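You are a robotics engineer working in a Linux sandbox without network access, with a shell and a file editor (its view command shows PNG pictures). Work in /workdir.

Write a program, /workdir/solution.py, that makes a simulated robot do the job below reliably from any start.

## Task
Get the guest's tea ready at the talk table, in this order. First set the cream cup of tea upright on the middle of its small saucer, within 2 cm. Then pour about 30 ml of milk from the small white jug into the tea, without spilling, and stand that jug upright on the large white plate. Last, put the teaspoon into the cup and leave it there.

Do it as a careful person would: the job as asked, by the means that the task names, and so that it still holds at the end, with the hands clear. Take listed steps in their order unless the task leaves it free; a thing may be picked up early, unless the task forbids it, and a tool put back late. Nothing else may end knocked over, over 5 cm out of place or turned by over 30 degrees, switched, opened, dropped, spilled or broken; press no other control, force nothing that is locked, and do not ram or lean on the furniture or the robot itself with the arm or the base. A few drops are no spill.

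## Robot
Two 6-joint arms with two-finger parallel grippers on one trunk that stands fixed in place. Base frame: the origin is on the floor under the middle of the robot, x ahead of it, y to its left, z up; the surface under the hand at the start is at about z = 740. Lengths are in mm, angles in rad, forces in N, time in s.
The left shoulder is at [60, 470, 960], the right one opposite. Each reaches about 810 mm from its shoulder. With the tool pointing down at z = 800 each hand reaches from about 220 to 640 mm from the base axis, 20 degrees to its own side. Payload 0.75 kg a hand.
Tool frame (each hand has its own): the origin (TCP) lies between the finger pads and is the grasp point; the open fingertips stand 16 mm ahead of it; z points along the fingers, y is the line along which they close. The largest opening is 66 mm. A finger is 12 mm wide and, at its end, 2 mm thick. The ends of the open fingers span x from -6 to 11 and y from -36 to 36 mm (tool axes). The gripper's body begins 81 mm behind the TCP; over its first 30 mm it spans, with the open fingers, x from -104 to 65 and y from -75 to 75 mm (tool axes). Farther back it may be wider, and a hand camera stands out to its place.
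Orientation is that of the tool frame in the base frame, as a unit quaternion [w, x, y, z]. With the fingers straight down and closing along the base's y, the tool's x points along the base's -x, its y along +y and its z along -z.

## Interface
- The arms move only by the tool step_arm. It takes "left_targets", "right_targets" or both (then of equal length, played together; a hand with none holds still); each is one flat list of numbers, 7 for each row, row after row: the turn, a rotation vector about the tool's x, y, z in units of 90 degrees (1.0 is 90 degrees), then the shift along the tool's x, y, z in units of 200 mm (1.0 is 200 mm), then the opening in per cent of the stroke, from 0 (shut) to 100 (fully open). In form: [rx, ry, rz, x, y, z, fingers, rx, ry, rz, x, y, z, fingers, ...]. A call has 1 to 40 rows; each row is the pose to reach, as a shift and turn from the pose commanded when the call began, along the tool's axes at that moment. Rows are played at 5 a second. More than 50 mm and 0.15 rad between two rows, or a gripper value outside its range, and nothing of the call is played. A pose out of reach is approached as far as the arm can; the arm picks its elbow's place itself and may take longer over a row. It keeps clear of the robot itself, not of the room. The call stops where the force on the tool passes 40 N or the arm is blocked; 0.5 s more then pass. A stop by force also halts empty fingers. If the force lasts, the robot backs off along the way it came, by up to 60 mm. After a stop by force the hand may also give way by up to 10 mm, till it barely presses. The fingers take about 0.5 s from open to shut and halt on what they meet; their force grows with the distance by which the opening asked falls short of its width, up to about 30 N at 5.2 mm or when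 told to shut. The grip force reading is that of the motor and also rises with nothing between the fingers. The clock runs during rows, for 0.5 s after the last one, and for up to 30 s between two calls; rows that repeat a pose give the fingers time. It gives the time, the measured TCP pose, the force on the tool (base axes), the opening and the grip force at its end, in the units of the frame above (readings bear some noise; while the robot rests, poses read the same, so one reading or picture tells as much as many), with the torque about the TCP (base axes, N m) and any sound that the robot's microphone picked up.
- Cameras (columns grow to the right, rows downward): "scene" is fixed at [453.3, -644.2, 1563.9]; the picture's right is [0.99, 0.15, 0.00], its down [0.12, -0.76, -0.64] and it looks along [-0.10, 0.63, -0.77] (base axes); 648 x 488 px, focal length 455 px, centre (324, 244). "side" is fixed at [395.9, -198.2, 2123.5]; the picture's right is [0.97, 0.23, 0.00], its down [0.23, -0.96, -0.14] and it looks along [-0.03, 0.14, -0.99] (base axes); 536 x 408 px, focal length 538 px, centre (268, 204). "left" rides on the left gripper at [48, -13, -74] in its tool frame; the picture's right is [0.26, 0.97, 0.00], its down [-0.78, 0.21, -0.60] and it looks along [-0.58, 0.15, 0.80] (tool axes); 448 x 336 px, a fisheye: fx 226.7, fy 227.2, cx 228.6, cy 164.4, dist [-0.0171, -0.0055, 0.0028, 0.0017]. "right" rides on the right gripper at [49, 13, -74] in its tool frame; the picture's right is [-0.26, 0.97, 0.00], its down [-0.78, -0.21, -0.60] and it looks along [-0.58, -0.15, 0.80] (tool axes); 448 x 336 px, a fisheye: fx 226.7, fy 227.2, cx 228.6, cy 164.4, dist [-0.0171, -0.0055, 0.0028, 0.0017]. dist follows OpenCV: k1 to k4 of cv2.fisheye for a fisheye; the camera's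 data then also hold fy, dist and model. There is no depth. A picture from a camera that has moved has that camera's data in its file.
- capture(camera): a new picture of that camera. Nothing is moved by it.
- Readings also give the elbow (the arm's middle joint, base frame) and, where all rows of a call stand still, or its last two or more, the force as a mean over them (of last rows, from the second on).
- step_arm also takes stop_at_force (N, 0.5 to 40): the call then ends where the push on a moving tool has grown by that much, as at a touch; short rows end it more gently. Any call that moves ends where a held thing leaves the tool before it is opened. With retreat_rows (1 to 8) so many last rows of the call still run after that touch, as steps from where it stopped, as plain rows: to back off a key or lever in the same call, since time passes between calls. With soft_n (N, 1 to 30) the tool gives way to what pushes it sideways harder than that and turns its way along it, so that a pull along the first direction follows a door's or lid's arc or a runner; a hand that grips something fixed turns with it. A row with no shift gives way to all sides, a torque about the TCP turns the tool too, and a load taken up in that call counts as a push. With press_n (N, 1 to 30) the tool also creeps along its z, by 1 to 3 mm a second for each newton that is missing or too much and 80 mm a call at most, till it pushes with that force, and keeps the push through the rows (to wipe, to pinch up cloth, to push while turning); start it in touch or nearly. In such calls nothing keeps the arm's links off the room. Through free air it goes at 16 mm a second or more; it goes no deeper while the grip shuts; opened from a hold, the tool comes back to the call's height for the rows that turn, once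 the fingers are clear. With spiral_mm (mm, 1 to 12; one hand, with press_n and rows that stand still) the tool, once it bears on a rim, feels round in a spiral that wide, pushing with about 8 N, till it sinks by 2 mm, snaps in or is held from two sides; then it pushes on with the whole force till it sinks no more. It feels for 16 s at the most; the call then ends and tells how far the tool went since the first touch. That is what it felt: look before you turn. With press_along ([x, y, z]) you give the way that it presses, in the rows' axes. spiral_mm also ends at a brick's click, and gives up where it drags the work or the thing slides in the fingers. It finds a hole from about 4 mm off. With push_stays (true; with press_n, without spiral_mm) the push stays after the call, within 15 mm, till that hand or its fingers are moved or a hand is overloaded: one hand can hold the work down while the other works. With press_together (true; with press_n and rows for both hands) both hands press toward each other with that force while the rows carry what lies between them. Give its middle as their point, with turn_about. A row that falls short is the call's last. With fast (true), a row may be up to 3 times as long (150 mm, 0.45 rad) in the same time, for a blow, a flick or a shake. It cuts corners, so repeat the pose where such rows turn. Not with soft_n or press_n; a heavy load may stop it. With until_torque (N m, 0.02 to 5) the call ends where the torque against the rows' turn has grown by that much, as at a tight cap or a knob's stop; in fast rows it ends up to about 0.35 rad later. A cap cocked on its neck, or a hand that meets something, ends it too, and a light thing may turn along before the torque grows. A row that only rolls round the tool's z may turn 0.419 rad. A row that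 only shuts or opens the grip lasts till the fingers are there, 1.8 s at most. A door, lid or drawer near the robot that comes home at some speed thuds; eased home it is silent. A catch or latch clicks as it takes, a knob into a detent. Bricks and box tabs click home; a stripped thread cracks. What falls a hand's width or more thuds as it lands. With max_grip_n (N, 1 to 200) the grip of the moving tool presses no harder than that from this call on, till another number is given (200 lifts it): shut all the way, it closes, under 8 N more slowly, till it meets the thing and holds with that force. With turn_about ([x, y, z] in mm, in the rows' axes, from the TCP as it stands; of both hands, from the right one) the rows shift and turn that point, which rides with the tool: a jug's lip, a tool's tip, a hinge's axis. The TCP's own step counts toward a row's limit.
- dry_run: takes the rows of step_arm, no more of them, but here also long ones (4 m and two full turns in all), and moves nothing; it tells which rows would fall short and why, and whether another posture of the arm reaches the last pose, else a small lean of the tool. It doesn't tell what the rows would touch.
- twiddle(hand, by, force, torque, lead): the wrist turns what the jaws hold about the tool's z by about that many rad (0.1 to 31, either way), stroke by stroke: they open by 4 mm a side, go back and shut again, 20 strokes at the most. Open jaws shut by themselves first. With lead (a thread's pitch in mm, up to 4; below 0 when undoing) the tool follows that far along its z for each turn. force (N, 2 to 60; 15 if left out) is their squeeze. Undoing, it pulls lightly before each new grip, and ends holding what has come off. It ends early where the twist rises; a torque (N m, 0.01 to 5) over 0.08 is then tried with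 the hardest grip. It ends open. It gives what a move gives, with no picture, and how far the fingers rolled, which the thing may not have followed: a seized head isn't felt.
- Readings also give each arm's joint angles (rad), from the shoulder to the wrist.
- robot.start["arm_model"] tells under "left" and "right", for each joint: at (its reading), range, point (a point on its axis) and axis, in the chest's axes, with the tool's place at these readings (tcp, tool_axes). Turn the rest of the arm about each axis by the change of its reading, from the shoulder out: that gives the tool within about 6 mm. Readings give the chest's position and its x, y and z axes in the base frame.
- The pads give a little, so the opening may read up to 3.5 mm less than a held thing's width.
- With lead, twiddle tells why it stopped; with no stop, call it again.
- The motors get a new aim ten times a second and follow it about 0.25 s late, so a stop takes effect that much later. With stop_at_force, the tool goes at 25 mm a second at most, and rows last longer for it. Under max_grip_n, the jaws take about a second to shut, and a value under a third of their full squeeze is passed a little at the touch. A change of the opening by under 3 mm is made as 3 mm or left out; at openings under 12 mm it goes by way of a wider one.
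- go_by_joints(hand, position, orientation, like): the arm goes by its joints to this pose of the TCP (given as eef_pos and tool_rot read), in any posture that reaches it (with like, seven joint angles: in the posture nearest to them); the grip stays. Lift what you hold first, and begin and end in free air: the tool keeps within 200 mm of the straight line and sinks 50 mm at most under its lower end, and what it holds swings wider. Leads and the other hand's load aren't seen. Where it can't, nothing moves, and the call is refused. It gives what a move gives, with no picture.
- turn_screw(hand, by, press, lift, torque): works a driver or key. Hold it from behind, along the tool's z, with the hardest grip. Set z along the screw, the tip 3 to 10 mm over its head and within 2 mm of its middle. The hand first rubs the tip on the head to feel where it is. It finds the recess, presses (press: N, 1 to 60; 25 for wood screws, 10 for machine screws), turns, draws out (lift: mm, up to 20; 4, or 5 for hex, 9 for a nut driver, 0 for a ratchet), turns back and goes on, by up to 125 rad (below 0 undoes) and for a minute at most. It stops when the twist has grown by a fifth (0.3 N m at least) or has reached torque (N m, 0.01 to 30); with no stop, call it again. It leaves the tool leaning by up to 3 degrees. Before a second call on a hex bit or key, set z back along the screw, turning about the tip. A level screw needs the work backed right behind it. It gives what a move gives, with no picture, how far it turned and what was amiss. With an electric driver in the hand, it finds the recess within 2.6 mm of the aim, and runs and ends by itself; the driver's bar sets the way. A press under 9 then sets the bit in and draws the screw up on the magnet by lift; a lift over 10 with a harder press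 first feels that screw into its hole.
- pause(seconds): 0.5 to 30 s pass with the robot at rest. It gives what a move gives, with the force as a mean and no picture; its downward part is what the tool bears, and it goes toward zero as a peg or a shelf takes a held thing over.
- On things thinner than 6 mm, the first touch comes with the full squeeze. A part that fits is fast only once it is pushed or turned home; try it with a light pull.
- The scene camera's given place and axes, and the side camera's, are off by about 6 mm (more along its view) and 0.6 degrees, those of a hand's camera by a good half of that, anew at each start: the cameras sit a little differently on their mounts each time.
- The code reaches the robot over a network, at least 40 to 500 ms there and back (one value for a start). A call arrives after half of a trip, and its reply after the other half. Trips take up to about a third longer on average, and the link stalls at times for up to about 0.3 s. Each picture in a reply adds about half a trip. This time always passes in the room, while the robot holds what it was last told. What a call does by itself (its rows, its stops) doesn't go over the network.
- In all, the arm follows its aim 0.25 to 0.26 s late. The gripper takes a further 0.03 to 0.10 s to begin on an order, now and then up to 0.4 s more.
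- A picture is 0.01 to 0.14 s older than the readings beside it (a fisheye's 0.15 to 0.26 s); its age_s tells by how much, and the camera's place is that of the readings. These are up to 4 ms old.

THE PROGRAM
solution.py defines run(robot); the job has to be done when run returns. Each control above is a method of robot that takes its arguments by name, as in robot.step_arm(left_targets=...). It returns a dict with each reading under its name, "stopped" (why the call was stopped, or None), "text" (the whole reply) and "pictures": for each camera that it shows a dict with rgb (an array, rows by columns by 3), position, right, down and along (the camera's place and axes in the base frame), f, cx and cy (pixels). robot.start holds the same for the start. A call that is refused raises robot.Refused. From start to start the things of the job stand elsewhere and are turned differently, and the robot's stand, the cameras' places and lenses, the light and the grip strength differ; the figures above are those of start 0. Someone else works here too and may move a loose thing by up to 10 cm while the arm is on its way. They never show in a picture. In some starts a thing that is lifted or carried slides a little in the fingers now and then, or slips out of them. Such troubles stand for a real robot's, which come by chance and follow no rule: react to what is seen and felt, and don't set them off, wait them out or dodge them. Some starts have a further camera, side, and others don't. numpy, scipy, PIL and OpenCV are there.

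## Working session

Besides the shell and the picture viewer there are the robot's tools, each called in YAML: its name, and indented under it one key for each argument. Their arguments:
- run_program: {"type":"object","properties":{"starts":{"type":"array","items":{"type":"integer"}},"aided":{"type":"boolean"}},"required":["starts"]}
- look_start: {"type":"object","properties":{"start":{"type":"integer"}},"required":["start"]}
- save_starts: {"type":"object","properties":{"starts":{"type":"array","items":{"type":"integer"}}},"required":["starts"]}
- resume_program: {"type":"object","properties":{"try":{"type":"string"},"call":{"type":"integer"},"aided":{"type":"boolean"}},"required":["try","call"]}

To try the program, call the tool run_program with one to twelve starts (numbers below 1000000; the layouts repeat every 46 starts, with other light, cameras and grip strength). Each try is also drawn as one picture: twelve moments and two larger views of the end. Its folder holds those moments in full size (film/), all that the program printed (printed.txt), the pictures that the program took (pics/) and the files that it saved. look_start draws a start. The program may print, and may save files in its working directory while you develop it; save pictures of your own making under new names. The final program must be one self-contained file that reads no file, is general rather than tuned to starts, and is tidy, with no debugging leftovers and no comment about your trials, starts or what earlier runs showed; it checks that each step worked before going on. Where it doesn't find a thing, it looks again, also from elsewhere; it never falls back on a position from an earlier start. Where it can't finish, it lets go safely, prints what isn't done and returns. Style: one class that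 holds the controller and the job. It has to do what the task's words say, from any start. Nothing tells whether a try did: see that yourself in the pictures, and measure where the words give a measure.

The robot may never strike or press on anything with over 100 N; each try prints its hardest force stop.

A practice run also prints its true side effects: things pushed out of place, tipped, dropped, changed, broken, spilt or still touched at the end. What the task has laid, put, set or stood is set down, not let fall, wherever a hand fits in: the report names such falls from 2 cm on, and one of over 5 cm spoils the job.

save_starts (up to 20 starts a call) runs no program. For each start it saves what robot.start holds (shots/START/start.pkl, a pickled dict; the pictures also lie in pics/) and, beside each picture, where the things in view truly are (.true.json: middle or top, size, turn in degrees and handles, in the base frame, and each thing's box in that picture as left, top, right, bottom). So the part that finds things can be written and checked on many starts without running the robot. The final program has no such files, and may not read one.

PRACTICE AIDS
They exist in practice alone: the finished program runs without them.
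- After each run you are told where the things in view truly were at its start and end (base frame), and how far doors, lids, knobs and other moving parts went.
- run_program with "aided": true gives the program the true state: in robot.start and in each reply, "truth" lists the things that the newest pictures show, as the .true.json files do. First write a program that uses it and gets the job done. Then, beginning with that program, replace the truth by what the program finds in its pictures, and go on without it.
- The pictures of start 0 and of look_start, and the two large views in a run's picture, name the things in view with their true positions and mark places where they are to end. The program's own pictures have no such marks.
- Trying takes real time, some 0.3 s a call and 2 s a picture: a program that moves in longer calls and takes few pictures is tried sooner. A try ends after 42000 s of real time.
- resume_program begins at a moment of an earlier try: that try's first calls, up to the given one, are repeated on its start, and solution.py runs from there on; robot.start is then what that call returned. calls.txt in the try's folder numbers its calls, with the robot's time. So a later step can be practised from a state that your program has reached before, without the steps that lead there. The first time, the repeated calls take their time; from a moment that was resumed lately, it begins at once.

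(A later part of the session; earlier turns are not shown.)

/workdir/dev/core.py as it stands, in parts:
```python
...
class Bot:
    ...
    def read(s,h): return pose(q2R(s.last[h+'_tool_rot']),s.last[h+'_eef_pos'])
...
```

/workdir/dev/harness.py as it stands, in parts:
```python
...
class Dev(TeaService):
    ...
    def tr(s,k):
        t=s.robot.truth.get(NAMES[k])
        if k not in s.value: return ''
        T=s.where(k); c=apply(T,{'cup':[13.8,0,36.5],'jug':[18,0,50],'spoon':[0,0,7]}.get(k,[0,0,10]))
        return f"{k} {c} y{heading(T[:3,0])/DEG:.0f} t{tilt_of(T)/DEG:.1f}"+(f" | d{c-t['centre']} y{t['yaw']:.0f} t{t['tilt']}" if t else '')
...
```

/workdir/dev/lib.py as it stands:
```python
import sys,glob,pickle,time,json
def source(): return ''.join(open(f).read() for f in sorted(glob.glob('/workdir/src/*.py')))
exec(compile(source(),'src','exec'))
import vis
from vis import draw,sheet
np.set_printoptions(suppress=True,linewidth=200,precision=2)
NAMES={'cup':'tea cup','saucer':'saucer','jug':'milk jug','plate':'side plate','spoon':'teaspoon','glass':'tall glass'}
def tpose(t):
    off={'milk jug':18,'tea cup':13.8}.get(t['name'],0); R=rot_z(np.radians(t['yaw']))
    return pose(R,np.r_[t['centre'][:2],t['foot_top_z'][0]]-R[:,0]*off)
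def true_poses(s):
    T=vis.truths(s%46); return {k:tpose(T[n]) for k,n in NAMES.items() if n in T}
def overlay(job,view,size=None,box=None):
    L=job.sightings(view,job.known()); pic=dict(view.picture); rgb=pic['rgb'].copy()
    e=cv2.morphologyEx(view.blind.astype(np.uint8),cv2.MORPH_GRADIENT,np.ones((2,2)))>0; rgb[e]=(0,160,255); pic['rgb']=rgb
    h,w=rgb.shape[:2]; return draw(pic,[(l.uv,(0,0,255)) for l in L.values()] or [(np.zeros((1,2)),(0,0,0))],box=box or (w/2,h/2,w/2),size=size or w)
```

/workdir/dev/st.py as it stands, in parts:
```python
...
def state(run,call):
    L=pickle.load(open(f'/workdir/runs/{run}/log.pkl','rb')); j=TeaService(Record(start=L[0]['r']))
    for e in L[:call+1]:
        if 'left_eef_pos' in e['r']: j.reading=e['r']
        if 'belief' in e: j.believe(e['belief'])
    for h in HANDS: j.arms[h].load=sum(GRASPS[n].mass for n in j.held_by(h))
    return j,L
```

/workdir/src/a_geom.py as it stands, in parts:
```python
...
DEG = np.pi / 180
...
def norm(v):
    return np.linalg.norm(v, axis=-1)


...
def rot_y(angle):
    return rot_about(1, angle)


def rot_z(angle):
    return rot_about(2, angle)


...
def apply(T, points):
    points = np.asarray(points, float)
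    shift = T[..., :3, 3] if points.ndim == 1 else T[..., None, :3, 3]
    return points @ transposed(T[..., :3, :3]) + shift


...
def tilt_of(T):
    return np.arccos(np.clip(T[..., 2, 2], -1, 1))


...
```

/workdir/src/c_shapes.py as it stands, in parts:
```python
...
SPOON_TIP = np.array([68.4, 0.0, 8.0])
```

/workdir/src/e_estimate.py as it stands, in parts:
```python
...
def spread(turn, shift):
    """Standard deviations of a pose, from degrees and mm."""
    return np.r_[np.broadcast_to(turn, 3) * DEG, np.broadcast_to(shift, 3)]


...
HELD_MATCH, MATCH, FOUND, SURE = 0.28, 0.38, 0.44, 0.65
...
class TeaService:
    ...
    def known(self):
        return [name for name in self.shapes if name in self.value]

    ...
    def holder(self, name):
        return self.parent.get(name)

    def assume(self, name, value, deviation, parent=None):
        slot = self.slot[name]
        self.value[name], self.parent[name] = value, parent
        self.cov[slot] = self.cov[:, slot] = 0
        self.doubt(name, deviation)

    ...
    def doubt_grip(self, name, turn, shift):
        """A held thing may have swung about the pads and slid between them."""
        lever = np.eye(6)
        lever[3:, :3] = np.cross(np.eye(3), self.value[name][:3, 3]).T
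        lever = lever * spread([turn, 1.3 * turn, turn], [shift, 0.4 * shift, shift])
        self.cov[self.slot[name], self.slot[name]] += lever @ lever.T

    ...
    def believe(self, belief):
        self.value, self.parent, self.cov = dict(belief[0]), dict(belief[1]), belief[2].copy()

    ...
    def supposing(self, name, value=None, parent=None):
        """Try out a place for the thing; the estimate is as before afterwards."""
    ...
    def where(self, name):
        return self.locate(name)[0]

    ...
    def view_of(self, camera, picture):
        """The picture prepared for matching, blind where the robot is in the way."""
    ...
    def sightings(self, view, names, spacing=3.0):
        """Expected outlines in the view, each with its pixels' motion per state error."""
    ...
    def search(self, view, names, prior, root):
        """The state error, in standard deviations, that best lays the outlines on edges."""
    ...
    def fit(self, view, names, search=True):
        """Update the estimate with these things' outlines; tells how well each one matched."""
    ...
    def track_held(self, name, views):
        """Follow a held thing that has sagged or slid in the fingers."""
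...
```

```bash
cd /workdir && cat dev/st.py dev/harness.py dev/mk.sh; tail -60 runs/031_start63/trace.txt; sed -n '300,340p' runs/031_start63/calls.txt | cut -c1-200
```

```text
from lib import *
def state(run,call):
    L=pickle.load(open(f'/workdir/runs/{run}/log.pkl','rb')); j=TeaService(Record(start=L[0]['r']))
    for e in L[:call+1]:
        if 'left_eef_pos' in e['r']: j.reading=e['r']
        if 'belief' in e: j.believe(e['belief'])
    for h in HANDS: j.arms[h].load=sum(GRASPS[n].mass for n in j.held_by(h))
    return j,L


import pickle, time, traceback
np.set_printoptions(suppress=True,linewidth=200,precision=1)
NAMES={'cup':'tea cup','saucer':'saucer','jug':'milk jug','plate':'side plate','spoon':'teaspoon','glass':'tall glass'}
LOGF=open('trace.txt','w')
class Tap:
    def __init__(s,robot): s.robot=robot; s.start=robot.start; s.Refused=robot.Refused; s.log=[dict(call='start',args={},r=robot.start)]; s.truth={}; s.note(robot.start)
    def note(s,r):
        for t in r.get('truth') or []: s.truth[t['name']]=t
    def say(s,*a): print(len(s.log)-1,*a,file=LOGF,flush=True)
    def __getattr__(s,n):
        def call(**kw):
            r=getattr(s.robot,n)(**kw); s.log.append(dict(call=n,args=kw,r=r)); s.note(r)
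            if r.get('stopped'): s.say('STOP',r['stopped'])
            if 'out of reach' in r.get('text',''): s.say('REACH')
            for l in r.get('text','').split('\n'):
                if 'sound' in l or 'heard' in l: s.say('SOUND',l[:120])
            return r
        return call
    def save(s): pickle.dump(s.log,open('log.pkl','wb'))
def keep(job,view,tag=''):
    L=job.sightings(view,job.known()); job.robot.log[-1].update(tag=tag,lines={k:l.uv for k,l in L.items()},eye=job.where(view.name+' camera'),poses={k:job.where(k) for k in job.known()+list(HANDS)})
class Dev(TeaService):
    focus='cup'
    def say(s,*a): s.robot.say(*a)
    def tr(s,k):
        t=s.robot.truth.get(NAMES[k])
        if k not in s.value: return ''
        T=s.where(k); c=apply(T,{'cup':[13.8,0,36.5],'jug':[18,0,50],'spoon':[0,0,7]}.get(k,[0,0,10]))
        return f"{k} {c} y{heading(T[:3,0])/DEG:.0f} t{tilt_of(T)/DEG:.1f}"+(f" | d{c-t['centre']} y{t['yaw']:.0f} t{t['tilt']}" if t else '')
    def look(s,cam,after=0.5):
        if cam in s.views: return s.views[cam]
        b=s.belief(); tag=sys._getframe(1).f_code.co_name
        if tag=='<listcomp>' or tag=='<genexpr>': tag=sys._getframe(2).f_code.co_name
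        v=super().look(cam,after); keep(s,v,tag); s.robot.log[-1].update(belief=b,match=dict(v.match))
        s.say(cam,tag,' '.join(f'{k[:3]}{x*100:.0f}' for k,x in v.match.items()),'|',s.tr(s.focus),f'w{s.width(cam)}' if cam in HANDS else ''); return v
    def find_in(s,views,k,*a):
        r=super().find_in(views,k,*a)
        if r: s.say('FOUND',[v.name for v in views],[round(float(v.match[k]),2) for v in views],s.tr(k))
        return r
    def forget(s,k): s.say('FORGET',s.tr(k)); super().forget(k)
    def vantage(s,*a): r=super().vantage(*a); s.say('VANTAGE',a,r); return r
    def relay(s,k,g): s.say('RELAY',k); return super().relay(k,g)
    def carry(s,k,w): s.say('CARRY',k,w.steps[0,:3,3],f'risk{w.risk:.0f}'); return super().carry(k,w)
    def pick(s,k,p):
        s.focus=k; z=p.grasp[:3,2]; s.say('PICK',k,p.hand,f"sector{heading(apply(p.grasp,PAD))/DEG:.0f} az{heading(z)/DEG:.0f} pitch{np.arcsin(-z[2])/DEG:.0f} xz{p.grasp[2,0]:.1f} risk{p.risk:.0f}"); return super().pick(k,p)
    def tea_level(s,v,eye):
        s.robot.log[-1]['tea_eye']=eye; r=super().tea_level(v,eye); s.say(f"TEA {r:.2f} ml{(r-(s.tea_before or r))*ML_PER_MM:.1f} tilt{pour_tilt(s.where('jug'))/DEG:.1f} far{norm(eye[:3,3]-80*UP):.0f} el{np.arcsin(unit(eye[:3,3]-80*UP)[2])/DEG:.0f} t{s.reading['time_s']}"); return r
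    def attempt(s,step):
        def f():
            try: return step()
            except Hitch as e: s.say('HITCH',e); print('HITCH',len(s.robot.log),e); raise
        return super().attempt(f)
import sys
def restore(tap,run,call):
    L=pickle.load(open(f'/workdir/runs/{run}/log.pkl','rb')); tap.start=L[0]['r']; j=Dev(tap)
    for i,e in enumerate(L[:call+1]):
        if 'left_eef_pos' in e['r']: j.reading=e['r']
        for h in HANDS:
            rows=e['args'].get(h+'_targets')
            if rows:
                r=np.array(rows[-7:]); a=j.arms[h]; a.grip=r[6]; a.command=j.read_pose(h) if e['r']['stopped'] else a.command@pose(rot(r[:3]*90*DEG),r[3:6]*200)
        if 'belief' in e: j.believe(e['belief'])
    for h in HANDS: j.arms[h].load=sum(GRASPS[n].mass for n in j.held_by(h))
    j.old=L; return j
def run(robot):
    tap=Tap(robot); j=restore(tap,*RESUME) if 'RESUME' in globals() else Dev(tap); t=time.time()
    try: globals().get('experiment',Dev.run)(j); print(f'poured {j.poured:.1f} real {time.time()-t:.0f}s cpu {time.process_time():.0f}s')
    except Exception: print(traceback.format_exc()[-700:])
    finally: tap.save()
#!/bin/bash
cd /workdir; cat src/*.py dev/harness.py "$@" > solution.py; python3 -m py_compile solution.py && echo built
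142 CARRY jug [ 547.8 -173.1  767.6] risk21
150 right check_hold cup71 sau65 jug52 gla48 | jug [ 595.1 -254.8  811.2] y-15 t0.8 | d[-1.9 -1.8 -0.8] y-14 t1 w4.4
152 scene check_hold cup77 sau56 jug69 pla82 spo63 gla78 | jug [ 594.5 -254.9  810.8] y-15 t0.7 | d[-2.5 -1.9 -0.2] y-14 t1 
154 side check_hold cup75 sau29 jug59 pla77 spo76 gla73 | jug [ 594.3 -254.9  809.7] y-15 t0.7 | d[-2.7 -1.9 -1.3] y-14 t1 
158 right check_hold cup67 sau30 jug49 pla82 gla10 | jug [ 564.  -181.9  822.9] y-30 t0.3 | d[-2.  -1.9 -0.1] y-29 t0 w4.4
160 scene check_hold cup78 sau56 jug66 pla74 spo63 gla79 | jug [ 563.8 -182.   821.9] y-30 t0.3 | d[-2.2 -1.  -0.1] y-29 t0 
162 side check_hold cup72 sau27 jug56 pla65 spo77 gla72 | jug [ 563.8 -182.   821.9] y-30 t0.3 | d[-2.2 -1.  -0.1] y-29 t0 
170 right check_hold cup54 jug52 gla54 | jug [596.  -99.3 851. ] y-29 t34.2 | d[-1.  -1.3 -0. ] y-28 t34 w4.4
174 left pour_watched cup61 sau49 jug55 pla59 gla45 | jug [ 597.  -100.   850.3] y-29 t34.1 | d[-1.  -2.  -0.7] y-28 t34 w65.9
174 TEA 44.13 ml0.0 tilt34.1 far246 el36 t433.1
181 right check_hold cup46 jug49 gla64 | jug [591.7 -97.4 857.1] y-28 t41.9 | d[-1.3 -2.4  0.1] y-28 t41 w4.4
183 left measure cup55 sau47 jug53 pla62 gla47 | jug [592.4 -98.  856.9] y-28 t41.8 | d[-0.6 -3.  -0.1] y-28 t41 w65.9
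183 TEA 44.33 ml0.9 tilt41.8 far244 el36 t455.7
190 right check_hold cup33 jug48 gla58 | jug [590.4 -96.3 860.2] y-30 t46.0 | d[-1.6 -2.3  1.2] y-30 t45 w4.1
192 left measure cup53 sau47 jug60 pla61 gla46 | jug [591.3 -97.8 858.3] y-30 t45.7 | d[-0.7 -3.8 -0.7] y-30 t45 w65.9
192 TEA 44.27 ml0.6 tilt45.7 far243 el35 t477.1
199 right check_hold cup49 jug44 gla53 | jug [588.6 -95.6 860.8] y-29 t50.2 | d[-0.4 -3.6 -0.2] y-29 t50 w4.1
201 left measure cup55 sau48 jug52 pla64 gla47 | jug [589.  -95.9 860.5] y-29 t50.1 | d[ 0.  -3.9 -0.5] y-29 t50 w65.9
201 TEA 44.23 ml0.5 tilt50.1 far242 el35 t498.2
208 right check_hold cup49 jug47 gla42 | jug [588.3 -95.5 862.8] y-31 t53.8 | d[-0.7 -3.5  1.8] y-30 t54 w4.1
210 left measure cup47 sau44 jug55 pla65 gla49 | jug [588.9 -96.7 860.6] y-31 t53.3 | d[-0.1 -4.7 -1.4] y-30 t54 w65.9
210 TEA 48.09 ml18.6 tilt53.3 far241 el35 t519.1
217 right check_hold cup16 jug47 gla45 | jug [586.6 -95.1 860.9] y-30 t55.9 | d[-1.4 -3.1 -0.1] y-28 t56 w4.1
219 left measure cup51 sau48 jug52 pla62 gla48 | jug [587.5 -94.8 861.5] y-30 t55.9 | d[-0.5 -3.8 -0.5] y-28 t56 w65.9
219 TEA 50.19 ml28.5 tilt55.9 far241 el35 t539.5
231 right check_hold cup56 sau23 jug48 pla83 gla25 | jug [ 560.3 -182.7  817.3] y-30 t0.6 | d[-1.7 -3.7  0.3] y-29 t1 w4.1
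233 scene confirm cup70 sau56 jug66 pla78 spo63 gla79 | jug [ 559.9 -182.7  816.1] y-30 t0.8 | d[-2.1 -4.7 -0.9] y-29 t1 
233 CARRY jug [ 408.7 -263.4  774.9] risk0
237 right check_hold cup52 sau43 jug55 pla73 | jug [ 499.6 -221.6  829.1] y-30 t0.4 | d[-1.4 -3.6  0.1] y-29 t0 w4.1
239 scene check_hold cup68 sau57 jug67 pla65 spo64 gla78 | jug [ 500.3 -221.   829.5] y-30 t0.4 | d[-1.7 -3.   0.5] y-29 t0 
241 side check_hold cup67 sau29 pla54 spo77 gla74 | jug [ 500.2 -221.   829.5] y-30 t0.4 | d[-1.8 -3.   0.5] y-29 t0 
245 right check_hold cup61 sau46 jug56 pla58 | jug [ 421.7 -271.8  823.6] y-30 t0.5 | d[-2.3 -1.8 -0.4] y-29 t0 w4.1
247 scene check_hold cup69 sau56 jug70 pla75 spo64 gla78 | jug [ 421.4 -271.9  823.6] y-30 t0.5 | d[-2.6 -1.9 -0.4] y-29 t0 
249 side check_hold cup66 sau27 pla62 spo78 gla74 | jug [ 421.8 -272.6  823.6] y-30 t0.5 | d[-2.2 -2.6 -0.4] y-29 t0 
254 right check_hold cup63 sau55 jug57 pla57 | jug [ 421.9 -271.5  803. ] y-30 t0.3 | d[-2.1 -2.5 -0. ] y-29 t0 w4.1
257 right check_hold cup63 sau56 jug59 pla57 | jug [ 425.  -272.   796.3] y-30 t0.1 | d[-2.  -2.   0.3] y-29 t0 w4.1
262 right set_down cup56 sau54 jug60 pla62 gla28 | jug [ 424.6 -272.2  795.8] y-30 t0.3 | d[-2.4 -2.2 -0.2] y-29 t0 w65.9
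265 scene confirm cup68 sau55 jug75 pla77 spo64 gla78 | jug [ 424.4 -272.1  795.9] y-30 t0.4 | d[-2.6 -2.1 -0.1] y-29 t0 
265 PICK spoon right sector180 az180 pitch80 xz-0.2 risk0
269 right confirm cup64 sau66 spo76 | spoon [362.1  -2.4 747. ] y-108 t0.0 | d[ 1.1 -1.4 -0. ] y-107 t5 w65.9
274 right confirm cup71 sau62 spo72 | spoon [362.1  -2.4 747. ] y-108 t0.0 | d[ 1.1 -1.4 -0. ] y-107 t5 w23.7
281 right pick cup59 sau71 spo62 | spoon [362.   -2.5 747. ] y-108 t0.0 | d[ 1.  -1.5 -0. ] y-107 t5 w23.7
286 right check_hold cup69 sau67 spo79 | spoon [367.9  -2.5 767.9] y-107 t8.0 | d[ 1.9 -1.5 -5.1] y-108 t5 w6.7
288 scene confirm cup74 sau56 jug74 pla76 spo44 gla78 | spoon [367.7  -2.6 768.7] y-107 t8.2 | d[ 1.7 -1.6 -4.3] y-108 t5 
288 CARRY spoon [542.9 -56.3 889.4] risk0
292 right check_hold cup60 sau44 spo76 | spoon [388.7 -12.5 912.2] y-119 t6.1 | d[-1.3 -3.5  6.2] y-118 t9 w6.7
294 scene confirm cup71 sau56 jug77 pla76 gla78 | spoon [388.7 -12.5 912.2] y-119 t6.1 | d[-1.3 -3.5  6.2] y-118 t9 
294 CARRY spoon [529.4 -32.9 889.4] risk0
298 right check_hold cup65 sau14 spo75 | spoon [433.4 -22.1 905.8] y-120 t21.0 | d[-3.6 -9.1  2.8] y-119 t26 w6.7
302 right check_hold cup62 spo67 | spoon [464.7 -29.9 903.2] y-120 t32.7 | d[-4.3 -9.9  0.2] y-119 t38 w6.7
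306 right check_hold cup55 spo71 | spoon [477.2 -33.3 892.1] y-121 t33.4 | d[ -4.8 -11.3  -1.9] y-120 t44 w6.7
310 right check_hold cup70 spo74 | spoon [500.  -38.  887.8] y-122 t31.3 | d[ -4.  -11.   -3.2] y-120 t51 w6.7
314 right check_hold spo75 | spoon [526.7 -37.1 885.5] y-121 t36.5 | d[-2.3 -8.1 -3.5] y-121 t62 w6.7
316 scene confirm cup60 sau57 jug58 pla72 spo11 gla79 | spoon [527.1 -36.8 886.3] y-121 t36.6 | d[-1.9 -7.8 -3.7] y-120 t62 
325 right add_spoon spo36 | spoon [526.3 -38.2 805.5] y-120 t52.0 | d[ 0.3 -1.2  4.5] y-132 t46 w65.9
327 scene add_spoon cup66 sau55 pla60 spo9 gla78 | spoon [526.3 -38.2 805.5] y-120 t52.0 | d[ 0.3 -1.2  4.5] y-132 t46 
329 side add_spoon cup54 sau16 pla65 spo70 gla74 | spoon [526.7 -39.8 805.4] y-131 t54.3 | d[ 0.7 -2.8  4.4] y-132 t46 
333 scene confirm cup64 sau55 jug27 pla81 gla78 | spoon [526.7 -39.8 805.4] y-131 t54.3 | d[ 0.7 -2.8  4.4] y-132 t46 
333 FOUND ['scene'] [0.76] jug [ 416.7 -281.   795.8] y-25 t0.3 | d[-3.3 -2.  -0.2] y-24 t0
335 side confirm cup75 sau26 jug73 pla72 spo69 gla74 | spoon [526.1 -40.4 805.4] y-131 t53.4 | d[ 0.1 -3.4  4.4] y-132 t46 
300 723.6 s step_arm
301 725.0 s pause
302 725.5 s capture
303 731.2 s step_arm
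304 732.6 s step_arm
305 734.0 s pause
306 734.4 s capture
307 740.2 s step_arm
308 741.5 s step_arm
309 742.9 s pause
310 743.3 s capture
311 749.1 s step_arm
312 750.5 s step_arm
313 751.9 s pause
314 752.3 s capture
315 754.7 s pause
316 755.1 s capture
317 761.8 s step_arm
318 766.9 s step_arm
319 768.2 s step_arm
320 773.6 s step_arm
321 775.1 s step_arm
322 778.9 s step_arm
323 780.6 s step_arm
324 782.0 s pause
325 782.4 s capture
326 784.6 s pause
327 785.0 s capture
328 787.1 s pause
329 787.6 s capture
330 794.6 s step_arm
331 800.9 s step_arm
332 802.3 s pause
333 802.7 s capture
334 806.6 s pause
335 807.0 s capture
```

```bash
cd /workdir && export OMP_NUM_THREADS=1 && cat dev/show.py; python3 dev/show.py 031_start63 "[286,292,298,306,314,316]" 1 3
```

```text
import sys,pickle,glob,numpy as np,cv2
sys.path.insert(0,'/workdir/dev')
from vis import sheet
# show.py RUN "idx expr" scale cols [raw]
L=pickle.load(open(glob.glob('/workdir/runs/'+sys.argv[1]+'*')[0]+'/log.pkl','rb')); P=[i for i,e in enumerate(L) if e['call']=='capture']
tags=lambda *t,cam=None:[i for i in P if L[i].get('tag') in t and cam in(None,L[i]['args']['camera'])]
idx=eval(sys.argv[2]); sc=float(sys.argv[3]); o=[]
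for i in idx:
    e=L[i]; pic=list(e['r']['pictures'].values())[0]; k=448*sc/pic['rgb'].shape[1]; im=cv2.resize(pic['rgb'][:,:,::-1],(int(448*sc),int(336*sc)),interpolation=cv2.INTER_CUBIC)
    if len(sys.argv)<6:
        for u in e.get('lines',{}).values():
            for x in (u[::2]+.5)*k-.5: cv2.circle(im,tuple(np.round(x*16).astype(int).tolist()),14,(0,200,0),-1,cv2.LINE_AA,4)
    if 'dist' in pic: im=im[::-1,::-1].copy()
    cv2.putText(im,f"{i} {e['args']['camera']} {e.get('tag','')}",(5,15),0,0.5,(0,0,255),1); o.append(im)
sheet(o,int(sys.argv[4]))
```

View /workdir/dev/v.png

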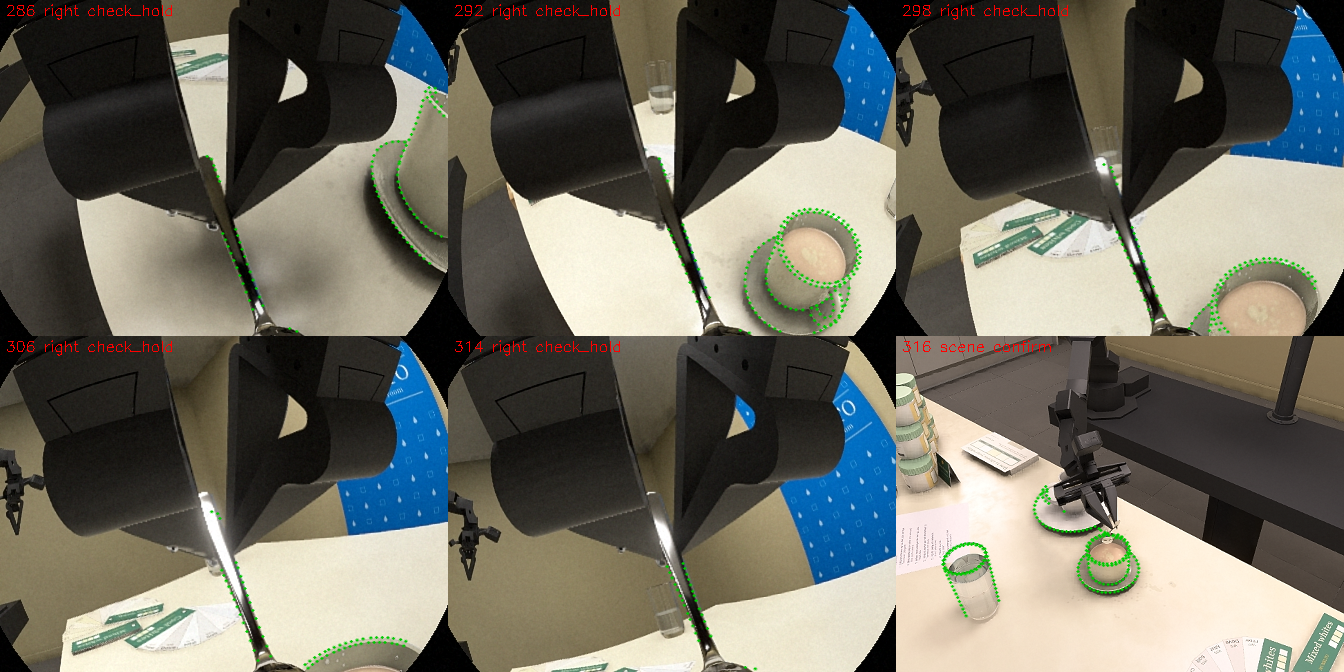

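```bash
cd /workdir && for r in runs/0{21,26,27,30,31}_*; do echo "== $r"; awk '/PICK spoon/{f=1} f' $r/trace.txt | grep -E "PICK|check_hold|add_spoon|HITCH" | sed -E 's/ (cup|sau|jug|pla|gla)[0-9]+//g; s/spoon \[[^]]*\]//' | awk '{printf "%s\n",$0}' | cut -c1-110 | (head -2; echo ...; tail -4) ; done 2>&1 | head -230
```

```text
== runs/021_start1
181 PICK spoon right sector180 az0 pitch90 xz-0.0 risk0
203 right check_hold spo75 |  y81 t0.8 | d[2.5 0.1 0.4] y81 t1 w6.5
...
== runs/021_start16
212 PICK spoon left sector180 az0 pitch80 xz-0.2 risk0
231 left check_hold spo71 |  y-115 t5.6 | d[-3.9  0.7 -0.7] y-114 t2 w6.8
...
== runs/021_start20
166 PICK spoon left sector180 az0 pitch90 xz0.0 risk0
185 left check_hold spo79 |  y85 t3.7 | d[-1.1  0.7  4.5] y84 t1 w6.6
...
== runs/021_start34
279 PICK spoon left sector180 az0 pitch80 xz0.2 risk0
293 HITCH the spoon is not where it was seen
...
== runs/021_start7
313 PICK spoon right sector180 az0 pitch90 xz0.0 risk0
335 right check_hold spo77 |  y-86 t1.2 | d[-0.4  0.2 -0.1] y-86 t1 w6.8
...
== runs/021_start9
247 PICK spoon left sector180 az180 pitch70 xz-0.3 risk0
264 left check_hold spo70 |  y-45 t0.2 | d[ 0.2 -1.7 -0.6] y-45 t1 w6.3
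...
== runs/026_start10
...
== runs/026_start11
320 PICK spoon left sector180 az0 pitch80 xz0.2 risk0
342 left check_hold spo82 |  y-91 t11.8 | d[-1.   0.4 11.1] y-93 t2 w6.5
...
== runs/026_start13
...
== runs/026_start14
167 PICK spoon right sector180 az0 pitch90 xz-0.0 risk0
179 HITCH the spoon is not where it was seen
...
== runs/026_start2
...
== runs/026_start26
...
== runs/026_start3
201 PICK spoon right sector180 az0 pitch80 xz-0.2 risk0
220 right check_hold spo70 |  y8 t1.3 | d[1.  1.2 1. ] y7 t1 w7.0
...
== runs/026_start5
...
== runs/026_start6
...
== runs/026_start8
278 PICK spoon right sector180 az0 pitch90 xz0.0 risk0
298 HITCH the right arm stopped: stopped in row 8 (right hand): the held thing left the tool; the commanded po
...
== runs/027_start10
394 PICK spoon right sector180 az180 pitch90 xz-0.0 risk0
411 right check_hold spo72 |  y104 t0.5 | d[ 0.2 -1.4  1.1] y103 t1 w6.7
...
== runs/027_start13
384 PICK spoon left sector180 az-0 pitch80 xz0.2 risk0
404 left check_hold spo77 |  y113 t5.0 | d[-0.2 -3.8  6. ] y112 t0 w6.6
...
== runs/027_start2
326 PICK spoon left sector180 az0 pitch90 xz-0.0 risk0
349 left check_hold spo79 |  y-76 t4.9 | d[ 5.7 -2.   0.3] y-75 t1 w6.5
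...
== runs/027_start26
356 PICK spoon left sector180 az-0 pitch80 xz0.2 risk0
380 left check_hold spo84 |  y-97 t10.8 | d[1.7 3.6 9.7] y-99 t2 w6.6
...
== runs/027_start5
...
== runs/027_start6
213 PICK spoon right sector180 az180 pitch90 xz-0.0 risk0
231 right check_hold spo81 |  y-169 t0.3 | d[-7.2 -3.  -0.4] y-170 t1 w6.5
...
== runs/030_start11
324 PICK spoon left sector180 az-0 pitch80 xz0.2 risk0
344 left check_hold spo81 |  y-91 t10.4 | d[-0.2 -0.5 10.3] y-93 t1 w6.5
...
== runs/030_start13
462 PICK spoon left sector180 az-0 pitch80 xz0.2 risk0
470 HITCH the spoon is not where it was seen
...
== runs/030_start15
776 PICK spoon left sector180 az0 pitch80 xz-0.2 risk0
797 left check_hold spo74 |  y-49 t14.0 | d[ 0.3 -0.1 -3.8] y-47 t19 w6.7
...
== runs/030_start2
248 PICK spoon left sector180 az0 pitch90 xz-0.0 risk0
268 left check_hold spo72 |  y-76 t4.6 | d[ 5.3 -1.4  0.6] y-75 t0 w6.5
...
== runs/030_start5
309 PICK spoon right sector180 az180 pitch90 xz-0.0 risk0
332 right check_hold spo72 |  y-121 t0.6 | d[-4.8 -2.7 -0.5] y-121 t1 w6.8
...
== runs/030_start7
...
== runs/031_start63
265 PICK spoon right sector180 az180 pitch80 xz-0.2 risk0
286 right check_hold spo79 |  y-107 t8.0 | d[ 1.9 -1.5 -5.1] y-108 t5 w6.7
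...
== runs/031_start64
282 PICK spoon right sector180 az0 pitch90 xz-0.0 risk0
302 right check_hold spo79 |  y-75 t0.9 | d[1.  0.6 0.7] y-75 t1 w6.6
...
== runs/031_start65
416 PICK spoon left sector180 az-90 pitch80 xz-0.0 risk0
435 left check_hold spo77 |  y-49 t3.9 | d[ 2.5 -0.1  0.7] y-48 t6 w6.5
...
== runs/031_start67
287 PICK spoon right sector180 az180 pitch80 xz0.2 risk0
307 right check_hold spo79 |  y-71 t11.5 | d[-0.6 -0.6  2.1] y-71 t10 w6.7
...
== runs/031_start68
440 PICK spoon left sector180 az180 pitch90 xz-0.0 risk0
463 left check_hold spo70 |  y123 t9.5 | d[-3.9 -2.5  4.6] y120 t1 w6.9
...
== runs/031_start7
373 PICK spoon right sector180 az180 pitch90 xz-0.0 risk0
402 right check_hold spo79 |  y-86 t0.2 | d[-1.  -0.5 -2. ] y-86 t0 w6.8
...
```

```bash
cd /workdir && cat > dev/p1.py <<'E'
import sys,glob,re
for r in sorted(sum([glob.glob(f'/workdir/runs/{a}_*') for a in sys.argv[1:]],[])):
    T=open(r+'/trace.txt').read().split('\n'); i=[k for k,l in enumerate(T) if 'PICK spoon' in l]
    if not i: continue
    o=[]
    for l in T[i[0]:]:
        if 'PICK' in l: o.append('['+' '.join(l.split()[3:4]+l.split()[5:7])+']')
        elif 'HITCH' in l: o.append('H:'+l.split('HITCH')[1][-25:])
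        elif 'check_hold' in l or ('add_spoon' in l and ' w' in l):
            m=re.search(r'spoon \[.*?\] y(-?\d+) t([\d.]+) \| d\[(.*?)\] y(-?\d+) t(\d+) w([\d.]+)',l)
            if m: o.append(('END ' if 'add_spoon' in l else '')+f"{float(m[2]):.0f}/{m[5]}"+f"({sum(float(x)**2 for x in m[3].split())**.5:.0f})")
    print(r.split('/')[-1],' '.join(o))
E
python3 dev/p1.py 021 026 027 030 031
```

```text
021_start1 [right az0 pitch90] 1/1(3) 16/16(2) 33/33(2) 51/50(1) 66/65(1) 76/74(2) END 44/52(2)
021_start16 [left az0 pitch80] 6/2(4) 21/20(4) 38/40(3) 59/59(2) 74/76(2) END 43/53(4)
021_start20 [left az0 pitch90] 4/1(5) 23/27(5) 41/47(9) 55/62(10) END 55/60(10)
021_start34 [left az0 pitch80] H: is not where it was seen [left az0 pitch80] 5/1(11) 15/20(11) 49/42(12) 70/63(13) 87/79(9) END 50/51(9)
021_start7 [right az0 pitch90] 1/1(0) H:e is now the measured one [right az0 pitch90] H:e is now the measured one [right az180 pitch80] 4/5(1) 26/31(6) 29/49(12) 18/35(11) 9/20(10) 6/13(7) 3/13(10) [right az0 pitch90] H:e is now the measured one [right az0 pitch90] 2/5(1) 26/25(3) 48/48(3) 64/63(4) 75/73(5) END 48/53(8)
021_start9 [left az180 pitch70] 0/1(2) 14/12(4) 32/24(5) 44/36(4) 57/48(10) 66/57(9) END 52/52(8)
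026_start11 [left az0 pitch80] 12/2(11) 9/19(12) 29/39(14) 58/60(6) 70/75(8) END 52/54(9)
026_start14 [right az0 pitch90] H: is not where it was seen [right az0 pitch80] 9/17(7) 19/32(10) 44/96(15) 65/97(14) END 54/49(7)
026_start3 [right az0 pitch80] 1/1(2) 19/19(3) 39/39(3) 59/58(2) 75/75(1) END 47/52(5)
026_start8 [right az0 pitch90] H:e is now the measured one [right az0 pitch90] 9/17(8) 25/28(3) 45/45(3) 63/63(2) END 43/50(10)
027_start10 [right az180 pitch90] 0/1(2) 12/17(6) 35/35(3) 53/52(4) 67/66(3) 74/73(3) END 52/51(9)
027_start13 [left az-0 pitch80] 5/0(7) 20/25(8) 49/47(4) 59/57(5) 62/64(4) 77/79(4) END 51/52(8)
027_start2 [left az0 pitch90] 5/1(6) 17/16(8) 32/32(8) 48/48(7) 62/64(9) 72/73(8) END 46/53(6)
027_start26 [left az-0 pitch80] 11/2(10) 12/21(9) 41/44(6) 64/67(3) 76/84(12) END 53/54(8)
027_start6 [right az180 pitch90] 0/1(8) 25/25(7) 44/42(10) 61/58(11) END 45/52(9)
030_start11 [left az-0 pitch80] 10/1(10) 8/18(11) 25/35(12) 43/52(13) 62/69(9) 77/84(9) END 52/46(5)
030_start13 [left az-0 pitch80] H: is not where it was seen [left az180 pitch90] 1/1(4) 16/20(6) 30/34(6) 42/44(5) 54/54(3) 66/66(4) END 50/51(8)
030_start15 [left az0 pitch80] 14/19(4) 22/25(6) 33/34(3) 44/45(1) 55/56(1) 66/66(1) 79/77(2) 80/83(2) END 53/49(3)
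030_start2 [left az0 pitch90] 5/0(6) 14/15(7) 28/29(7) 44/43(7) 54/55(8) 67/67(8) END 43/52(5)
030_start5 [right az180 pitch90] 1/1(6) 7/9(9) 22/25(9) 35/38(13) 40/43(14) 46/49(14) 55/58(14) END 54/55(13)
031_start63 [right az180 pitch80] 8/5(6) 6/9(7) 21/26(10) 33/38(11) 33/44(12) 31/51(12) 36/62(9) END 52/46(5)
031_start64 [right az0 pitch90] 1/1(1) 12/11(3) 23/22(3) 40/40(3) 58/57(1) END 47/50(2)
031_start65 [left az-90 pitch80] 4/6(3) 13/13(3) 23/24(5) 35/35(5) 47/46(4) 58/57(4) END 46/51(8)
031_start67 [right az180 pitch80] 12/10(2) 23/22(2) 39/38(3) 58/57(3) END 52/50(7)
031_start68 [left az180 pitch90] 10/1(7) 10/13(8) 24/27(9) 35/37(10) 54/52(10) 68/67(6) END 51/50(10)
031_start7 [right az180 pitch90] 0/0(2) 11/15(6) 28/32(7) 46/50(7) 63/66(7) END 56/56(12)
```

```bash
cd /workdir && cat dev/lib.py; cat > dev/p2.py <<'E'
import sys
from st import *
# for each spoon check_hold: match with the grip as taken, best trial, and tilts
for run in sys.argv[1:]:
    j,L=state(run,0); taken=None; o=[]
    for i,e in enumerate(L):
        if 'left_eef_pos' in e['r']: j.reading=e['r']
        if e.get('tag')=='check_hold' and e['belief'][1].get('spoon')==e['args']['camera']:
            j.believe(e['belief']); h=e['args']['camera']
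            if taken is None or e['belief'][2][j.slot['spoon'],j.slot['spoon']][3,3]==1: taken=j.value['spoon']
            j.assume('spoon',taken,spread(1,1),h)
            v=j.view_of(h,e['r']['pictures'][h]); tr=[t for t in e['r']['truth'] if t['name']=='teaspoon']
            def trial(turn):
                with j.supposing('spoon'):
                    j.doubt_grip('spoon',turn,0.4*turn); m=j.fit(v,['spoon']).get('spoon',0)
                    return m,tilt_of(j.where('spoon'))/DEG,len(j.sightings(v,['spoon']).get('spoon',Record(uv=[])).uv)
            a=trial(0); b=max(map(trial,(5,10,10,15,15,20)))
            o.append(f"{tilt_of(j.where('spoon'))/DEG:.0f}>{a[0]*100:.0f}:{a[1]:.0f}n{a[2]} {b[0]*100:.0f}:{b[1]:.0f}n{b[2]} T{tr[0]['tilt'] if tr else '?'}")
    print(run,' | '.join(o),flush=True)
E
export OMP_NUM_THREADS=1; cd dev; (python3 p2.py 031_start63 030_start11 027_start26 026_start14 026_start8 030_start15 031_start67 > /tmp/a.txt &  python3 p2.py 021_start34 021_start7 021_start9 030_start5 031_start68 031_start7 027_start2 > /tmp/b.txt; wait); cat /tmp/a.txt /tmp/b.txt
```

```text
import sys,glob,pickle,time,json
def source(): return ''.join(open(f).read() for f in sorted(glob.glob('/workdir/src/*.py')))
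exec(compile(source(),'src','exec'))
import vis
from vis import draw,sheet
np.set_printoptions(suppress=True,linewidth=200,precision=2)
NAMES={'cup':'tea cup','saucer':'saucer','jug':'milk jug','plate':'side plate','spoon':'teaspoon','glass':'tall glass'}
def tpose(t):
    off={'milk jug':18,'tea cup':13.8}.get(t['name'],0); R=rot_z(np.radians(t['yaw']))
    return pose(R,np.r_[t['centre'][:2],t['foot_top_z'][0]]-R[:,0]*off)
def true_poses(s):
    T=vis.truths(s%46); return {k:tpose(T[n]) for k,n in NAMES.items() if n in T}
def overlay(job,view,size=None,box=None):
    L=job.sightings(view,job.known()); pic=dict(view.picture); rgb=pic['rgb'].copy()
    e=cv2.morphologyEx(view.blind.astype(np.uint8),cv2.MORPH_GRADIENT,np.ones((2,2)))>0; rgb[e]=(0,160,255); pic['rgb']=rgb
    h,w=rgb.shape[:2]; return draw(pic,[(l.uv,(0,0,255)) for l in L.values()] or [(np.zeros((1,2)),(0,0,0))],box=box or (w/2,h/2,w/2),size=size or w)
031_start63 1>68:1n57 79:8n59 T5 | 8>62:8n55 81:7n56 T9 | 27>55:27n55 75:21n55 T26 | 38>40:38n56 67:32n56 T38 | 44>36:44n57 70:36n57 T44 | 51>36:51n57 73:28n58 T51 | 62>42:62n55 46:69n64 T62
030_start11 1>66:1n63 81:10n58 T1 | 18>62:18n62 81:8n56 T18 | 35>65:35n63 80:28n59 T35 | 52>63:52n63 75:48n60 T52 | 69>73:69n63 79:67n63 T69 | 83>75:84n63 77:82n64 T84
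027_start26 2>69:2n64 83:10n59 T2 | 21>73:21n64 83:17n59 T21 | 44>70:44n63 78:40n62 T44 | 67>76:67n64 79:66n63 T67 | 83>58:83n66 79:77n59 T84
026_start14 1>65:1n53 81:8n52 T17 | 23>44:23n53 54:14n49 T32 | 47>43:47n49 47:49n49 T96 | 70>34:70n49 41:72n51 T97
026_start8 5>45:5n71 72:9n72 T17 | 22>63:23n69 73:25n67 T28 | 42>58:41n69 82:45n69 T45 | 62>65:61n70 78:64n68 T63
030_start15 1>32:1n41 69:14n42 T19 | 12>60:12n40 78:18n40 T25 | 24>44:25n40 72:30n40 T34 | 37>43:37n40 66:43n40 T45 | 50>53:50n40 77:54n39 T56 | 62>54:62n40 73:64n40 T66 | 74>57:74n40 69:67n38 T77 | 82>52:82n40 66:79n38 T83
031_start67 1>45:2n81 79:11n79 T10 | 13>49:14n82 70:23n79 T22 | 29>55:30n83 83:39n79 T38 | 48>61:48n82 81:57n79 T57
021_start34 1>61:1n56 78:9n51 T1 | 20>65:20n56 79:21n54 T20 | 42>56:42n57 76:46n53 T42 | 63>69:63n56 75:68n58 T63 | 79>67:79n56 74:82n59 T79
021_start7 1>77:1n64 78:3n64 T1 | 4>67:4n62 70:5n64 T5 | 30>58:30n62 67:26n57 T31 | 48>39:48n60 75:32n56 T49 | 35>49:35n62 65:25n55 T35 | 20>66:20n61 69:19n60 T20 | 12>67:12n60 70:15n64 T13 | 17>66:17n62 69:13n61 T13 | 4>73:3n67 81:2n69 T5 | 25>77:25n69 81:26n70 T25 | 48>80:48n69 83:48n69 T48 | 63>78:63n69 82:64n69 T63 | 74>74:74n68 86:75n68 T73
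021_start9 1>69:0n53 72:2n54 T1 | 12>57:11n53 60:12n52 T12 | 24>51:24n54 61:25n54 T24 | 36>44:35n53 56:27n52 T36 | 48>45:47n53 60:40n51 T48 | 57>48:56n53 57:62n48 T57
030_start5 0>72:0n60 76:3n63 T1 | 9>72:9n60 80:8n56 T9 | 24>73:25n60 82:21n55 T25 | 38>54:38n59 78:35n59 T38 | 43>58:44n59 81:40n56 T43 | 49>57:49n59 80:46n59 T49 | 58>58:58n60 73:58n61 T58
031_start68 1>60:1n60 70:7n56 T1 | 13>69:13n59 76:8n56 T13 | 27>63:27n59 80:26n57 T27 | 37>60:37n58 72:38n60 T37 | 48>54:48n58 59:45n62 T52 | 63>54:63n59 63:66n60 T67
031_start7 0>79:0n66 79:2n66 T0 | 15>71:15n65 76:12n63 T15 | 32>61:32n66 67:27n59 T32 | 49>51:49n65 54:48n64 T50 | 65>59:65n67 61:66n66 T66
027_start2 1>68:0n65 79:5n67 T1 | 16>71:17n63 81:17n66 T16 | 32>75:32n65 76:32n66 T32 | 48>68:48n65 71:48n65 T48 | 63>71:63n66 76:62n66 T64 | 73>72:73n66 76:71n66 T73
```

```bash
cd /workdir && cat > dev/p3.py <<'E'
import sys
from st import *
SL=None
def doubt(j,turn,shift):
    name='spoon'; lever=np.eye(6); lever[3:,:3]=np.cross(np.eye(3),j.value[name][:3,3]-[3,0,15]).T
    lever=lever*spread([0.3*turn,1.3*turn,0.15*turn],[shift,0.2*shift,0.3*shift]); j.cov[j.slot[name],j.slot[name]]+=lever@lever.T
def variant(kind,gain,k=0.15):
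    def f(j,views):
        if kind=='none': return
        if kind=='old': return j.track_held('spoon',views)
        def trial(turn):
            with j.supposing('spoon'):
                doubt(j,turn,k*turn); return sum(j.fit(v,['spoon']).get('spoon',0) for v in views),j.value['spoon']
        doubt(j,1,.3); m,g=max(map(trial,(5,10,10,15,15,20)),key=lambda r:r[0])
        if m>max(trial(0)[0]+gain,HELD_MATCH): j.assume('spoon',g,spread(1,.7),j.holder('spoon'))
    return f
V=dict(none=variant('none',0),p04=variant('p',.04),p15=variant('p',.15),p25=variant('p',.25))
for run in sys.argv[1:]:
    j,L=state(run,0); st={}; o={k:[] for k in V}
    for i,e in enumerate(L):
        if 'left_eef_pos' in e['r']: j.reading=e['r']
        if e.get('tag')=='check_hold' and e['belief'][1].get('spoon')==e['args']['camera']:
            h=e['args']['camera']; j.believe(e['belief']); sl=j.slot['spoon']
            v=j.view_of(h,e['r']['pictures'][h]); tr=[t for t in e['r']['truth'] if t['name']=='teaspoon']
            if e['belief'][2][sl,sl][3,3]==1: st={k:(j.value['spoon'],j.cov[sl,sl].copy()) for k in V}
            for k,f in V.items():
                j.believe(e['belief']); j.assume('spoon',st[k][0],np.zeros(6),h); j.cov[sl,sl]=st[k][1]
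                f(j,[v]); j.fit(v,j.known()); st[k]=(j.value['spoon'],j.cov[sl,sl].copy())
                if tr:
                    t=tr[0]; T=j.where('spoon'); R=rot_z(t['yaw']*DEG)@rot_y(t['tilt']*DEG)
                    o[k].append(f"{norm(apply(T,SPOON_TIP)-t['centre']-R@[68.4,0,1]):.0f}")
    print(run,' | '.join(k+' '+','.join(x) for k,x in o.items()),flush=True)
E
export OMP_NUM_THREADS=1; cd dev; (python3 p3.py 031_start63 030_start11 027_start26 026_start14 026_start8 030_start15 031_start67 021_start20 026_start11 > /tmp/a.txt &  python3 p3.py 021_start34 021_start7 021_start9 030_start5 031_start68 031_start7 027_start2 027_start6 031_start65 > /tmp/b.txt; wait); cat /tmp/a.txt /tmp/b.txt
```

```text
031_start63 none 6,3,4,5,5,5,6 | p04 6,5,13,20,20,21,20 | p15 6,3,4,17,17,18,19 | p25 6,3,4,6,8,9,10
030_start11 none 4,4,4,5,5,5 | p04 4,4,5,6,6,7 | p15 4,4,4,6,6,7 | p25 4,4,4,5,6,7
027_start26 none 5,1,2,2,4 | p04 13,8,8,8,10 | p15 6,2,2,2,5 | p25 6,2,2,3,6
026_start14 none 21,17,64,36 | p04 37,33,79,44 | p15 22,18,65,38 | p25 22,18,65,38
026_start8 none 18,7,2,2 | p04 18,6,2,3 | p15 17,5,2,3 | p25 17,5,2,4
030_start15 none 22,16,13,11,9,5,5,3 | p04 54,39,10,4,5,2,2,11 | p15 51,44,39,50,48,46,20,18 | p25 22,6,2,4,5,7,7,8
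031_start67 none 16,16,17,16 | p04 1,1,2,2 | p15 1,1,2,2 | p25 13,14,14,15
021_start20 none 2,1,3,4 | p04 4,3,8,9 | p15 2,2,4,7 | p25 2,2,4,7
026_start11 none 6,4,5,5,3 | p04 6,4,7,7,6 | p15 6,4,5,5,5 | p25 6,4,5,5,5
021_start34 none 4,4,5,5,7 | p04 27,26,28,9,4 | p15 4,4,6,6,7 | p25 4,4,6,6,7
021_start7 none 1,6,3,4,3,3,3,7,6,3,3,3,3 | p04 1,6,8,9,7,7,7,3,7,3,3,2,3 | p15 1,6,3,4,3,3,3,3,6,3,3,2,2 | p25 1,6,3,4,3,3,4,3,6,3,3,2,2
021_start9 none 2,3,3,2,3,1 | p04 2,4,3,3,3,1 | p15 2,4,5,4,4,2 | p25 2,4,4,3,4,2
030_start5 none 6,7,7,7,7,8,8 | p04 6,8,8,18,17,20,21 | p15 6,7,7,8,8,10,11 | p25 6,7,7,8,9,10,11
031_start68 none 4,4,5,6,12,13 | p04 11,11,12,7,9,9 | p15 4,4,5,6,10,10 | p25 4,4,5,6,10,10
031_start7 none 2,2,3,5,4 | p04 3,2,3,5,5 | p15 3,2,3,5,5 | p25 3,2,3,5,5
027_start2 none 6,7,7,7,8,8 | p04 6,7,7,7,7,7 | p15 6,7,7,7,8,8 | p25 6,7,7,7,8,8
027_start6 none 8,7,7,6 | p04 8,7,7,10 | p15 8,7,7,5 | p25 8,7,7,5
031_start65 none 8,5,5,5,5,4 | p04 8,5,5,5,4,4 | p15 8,5,5,4,4,4 | p25 8,5,5,4,4,4
```

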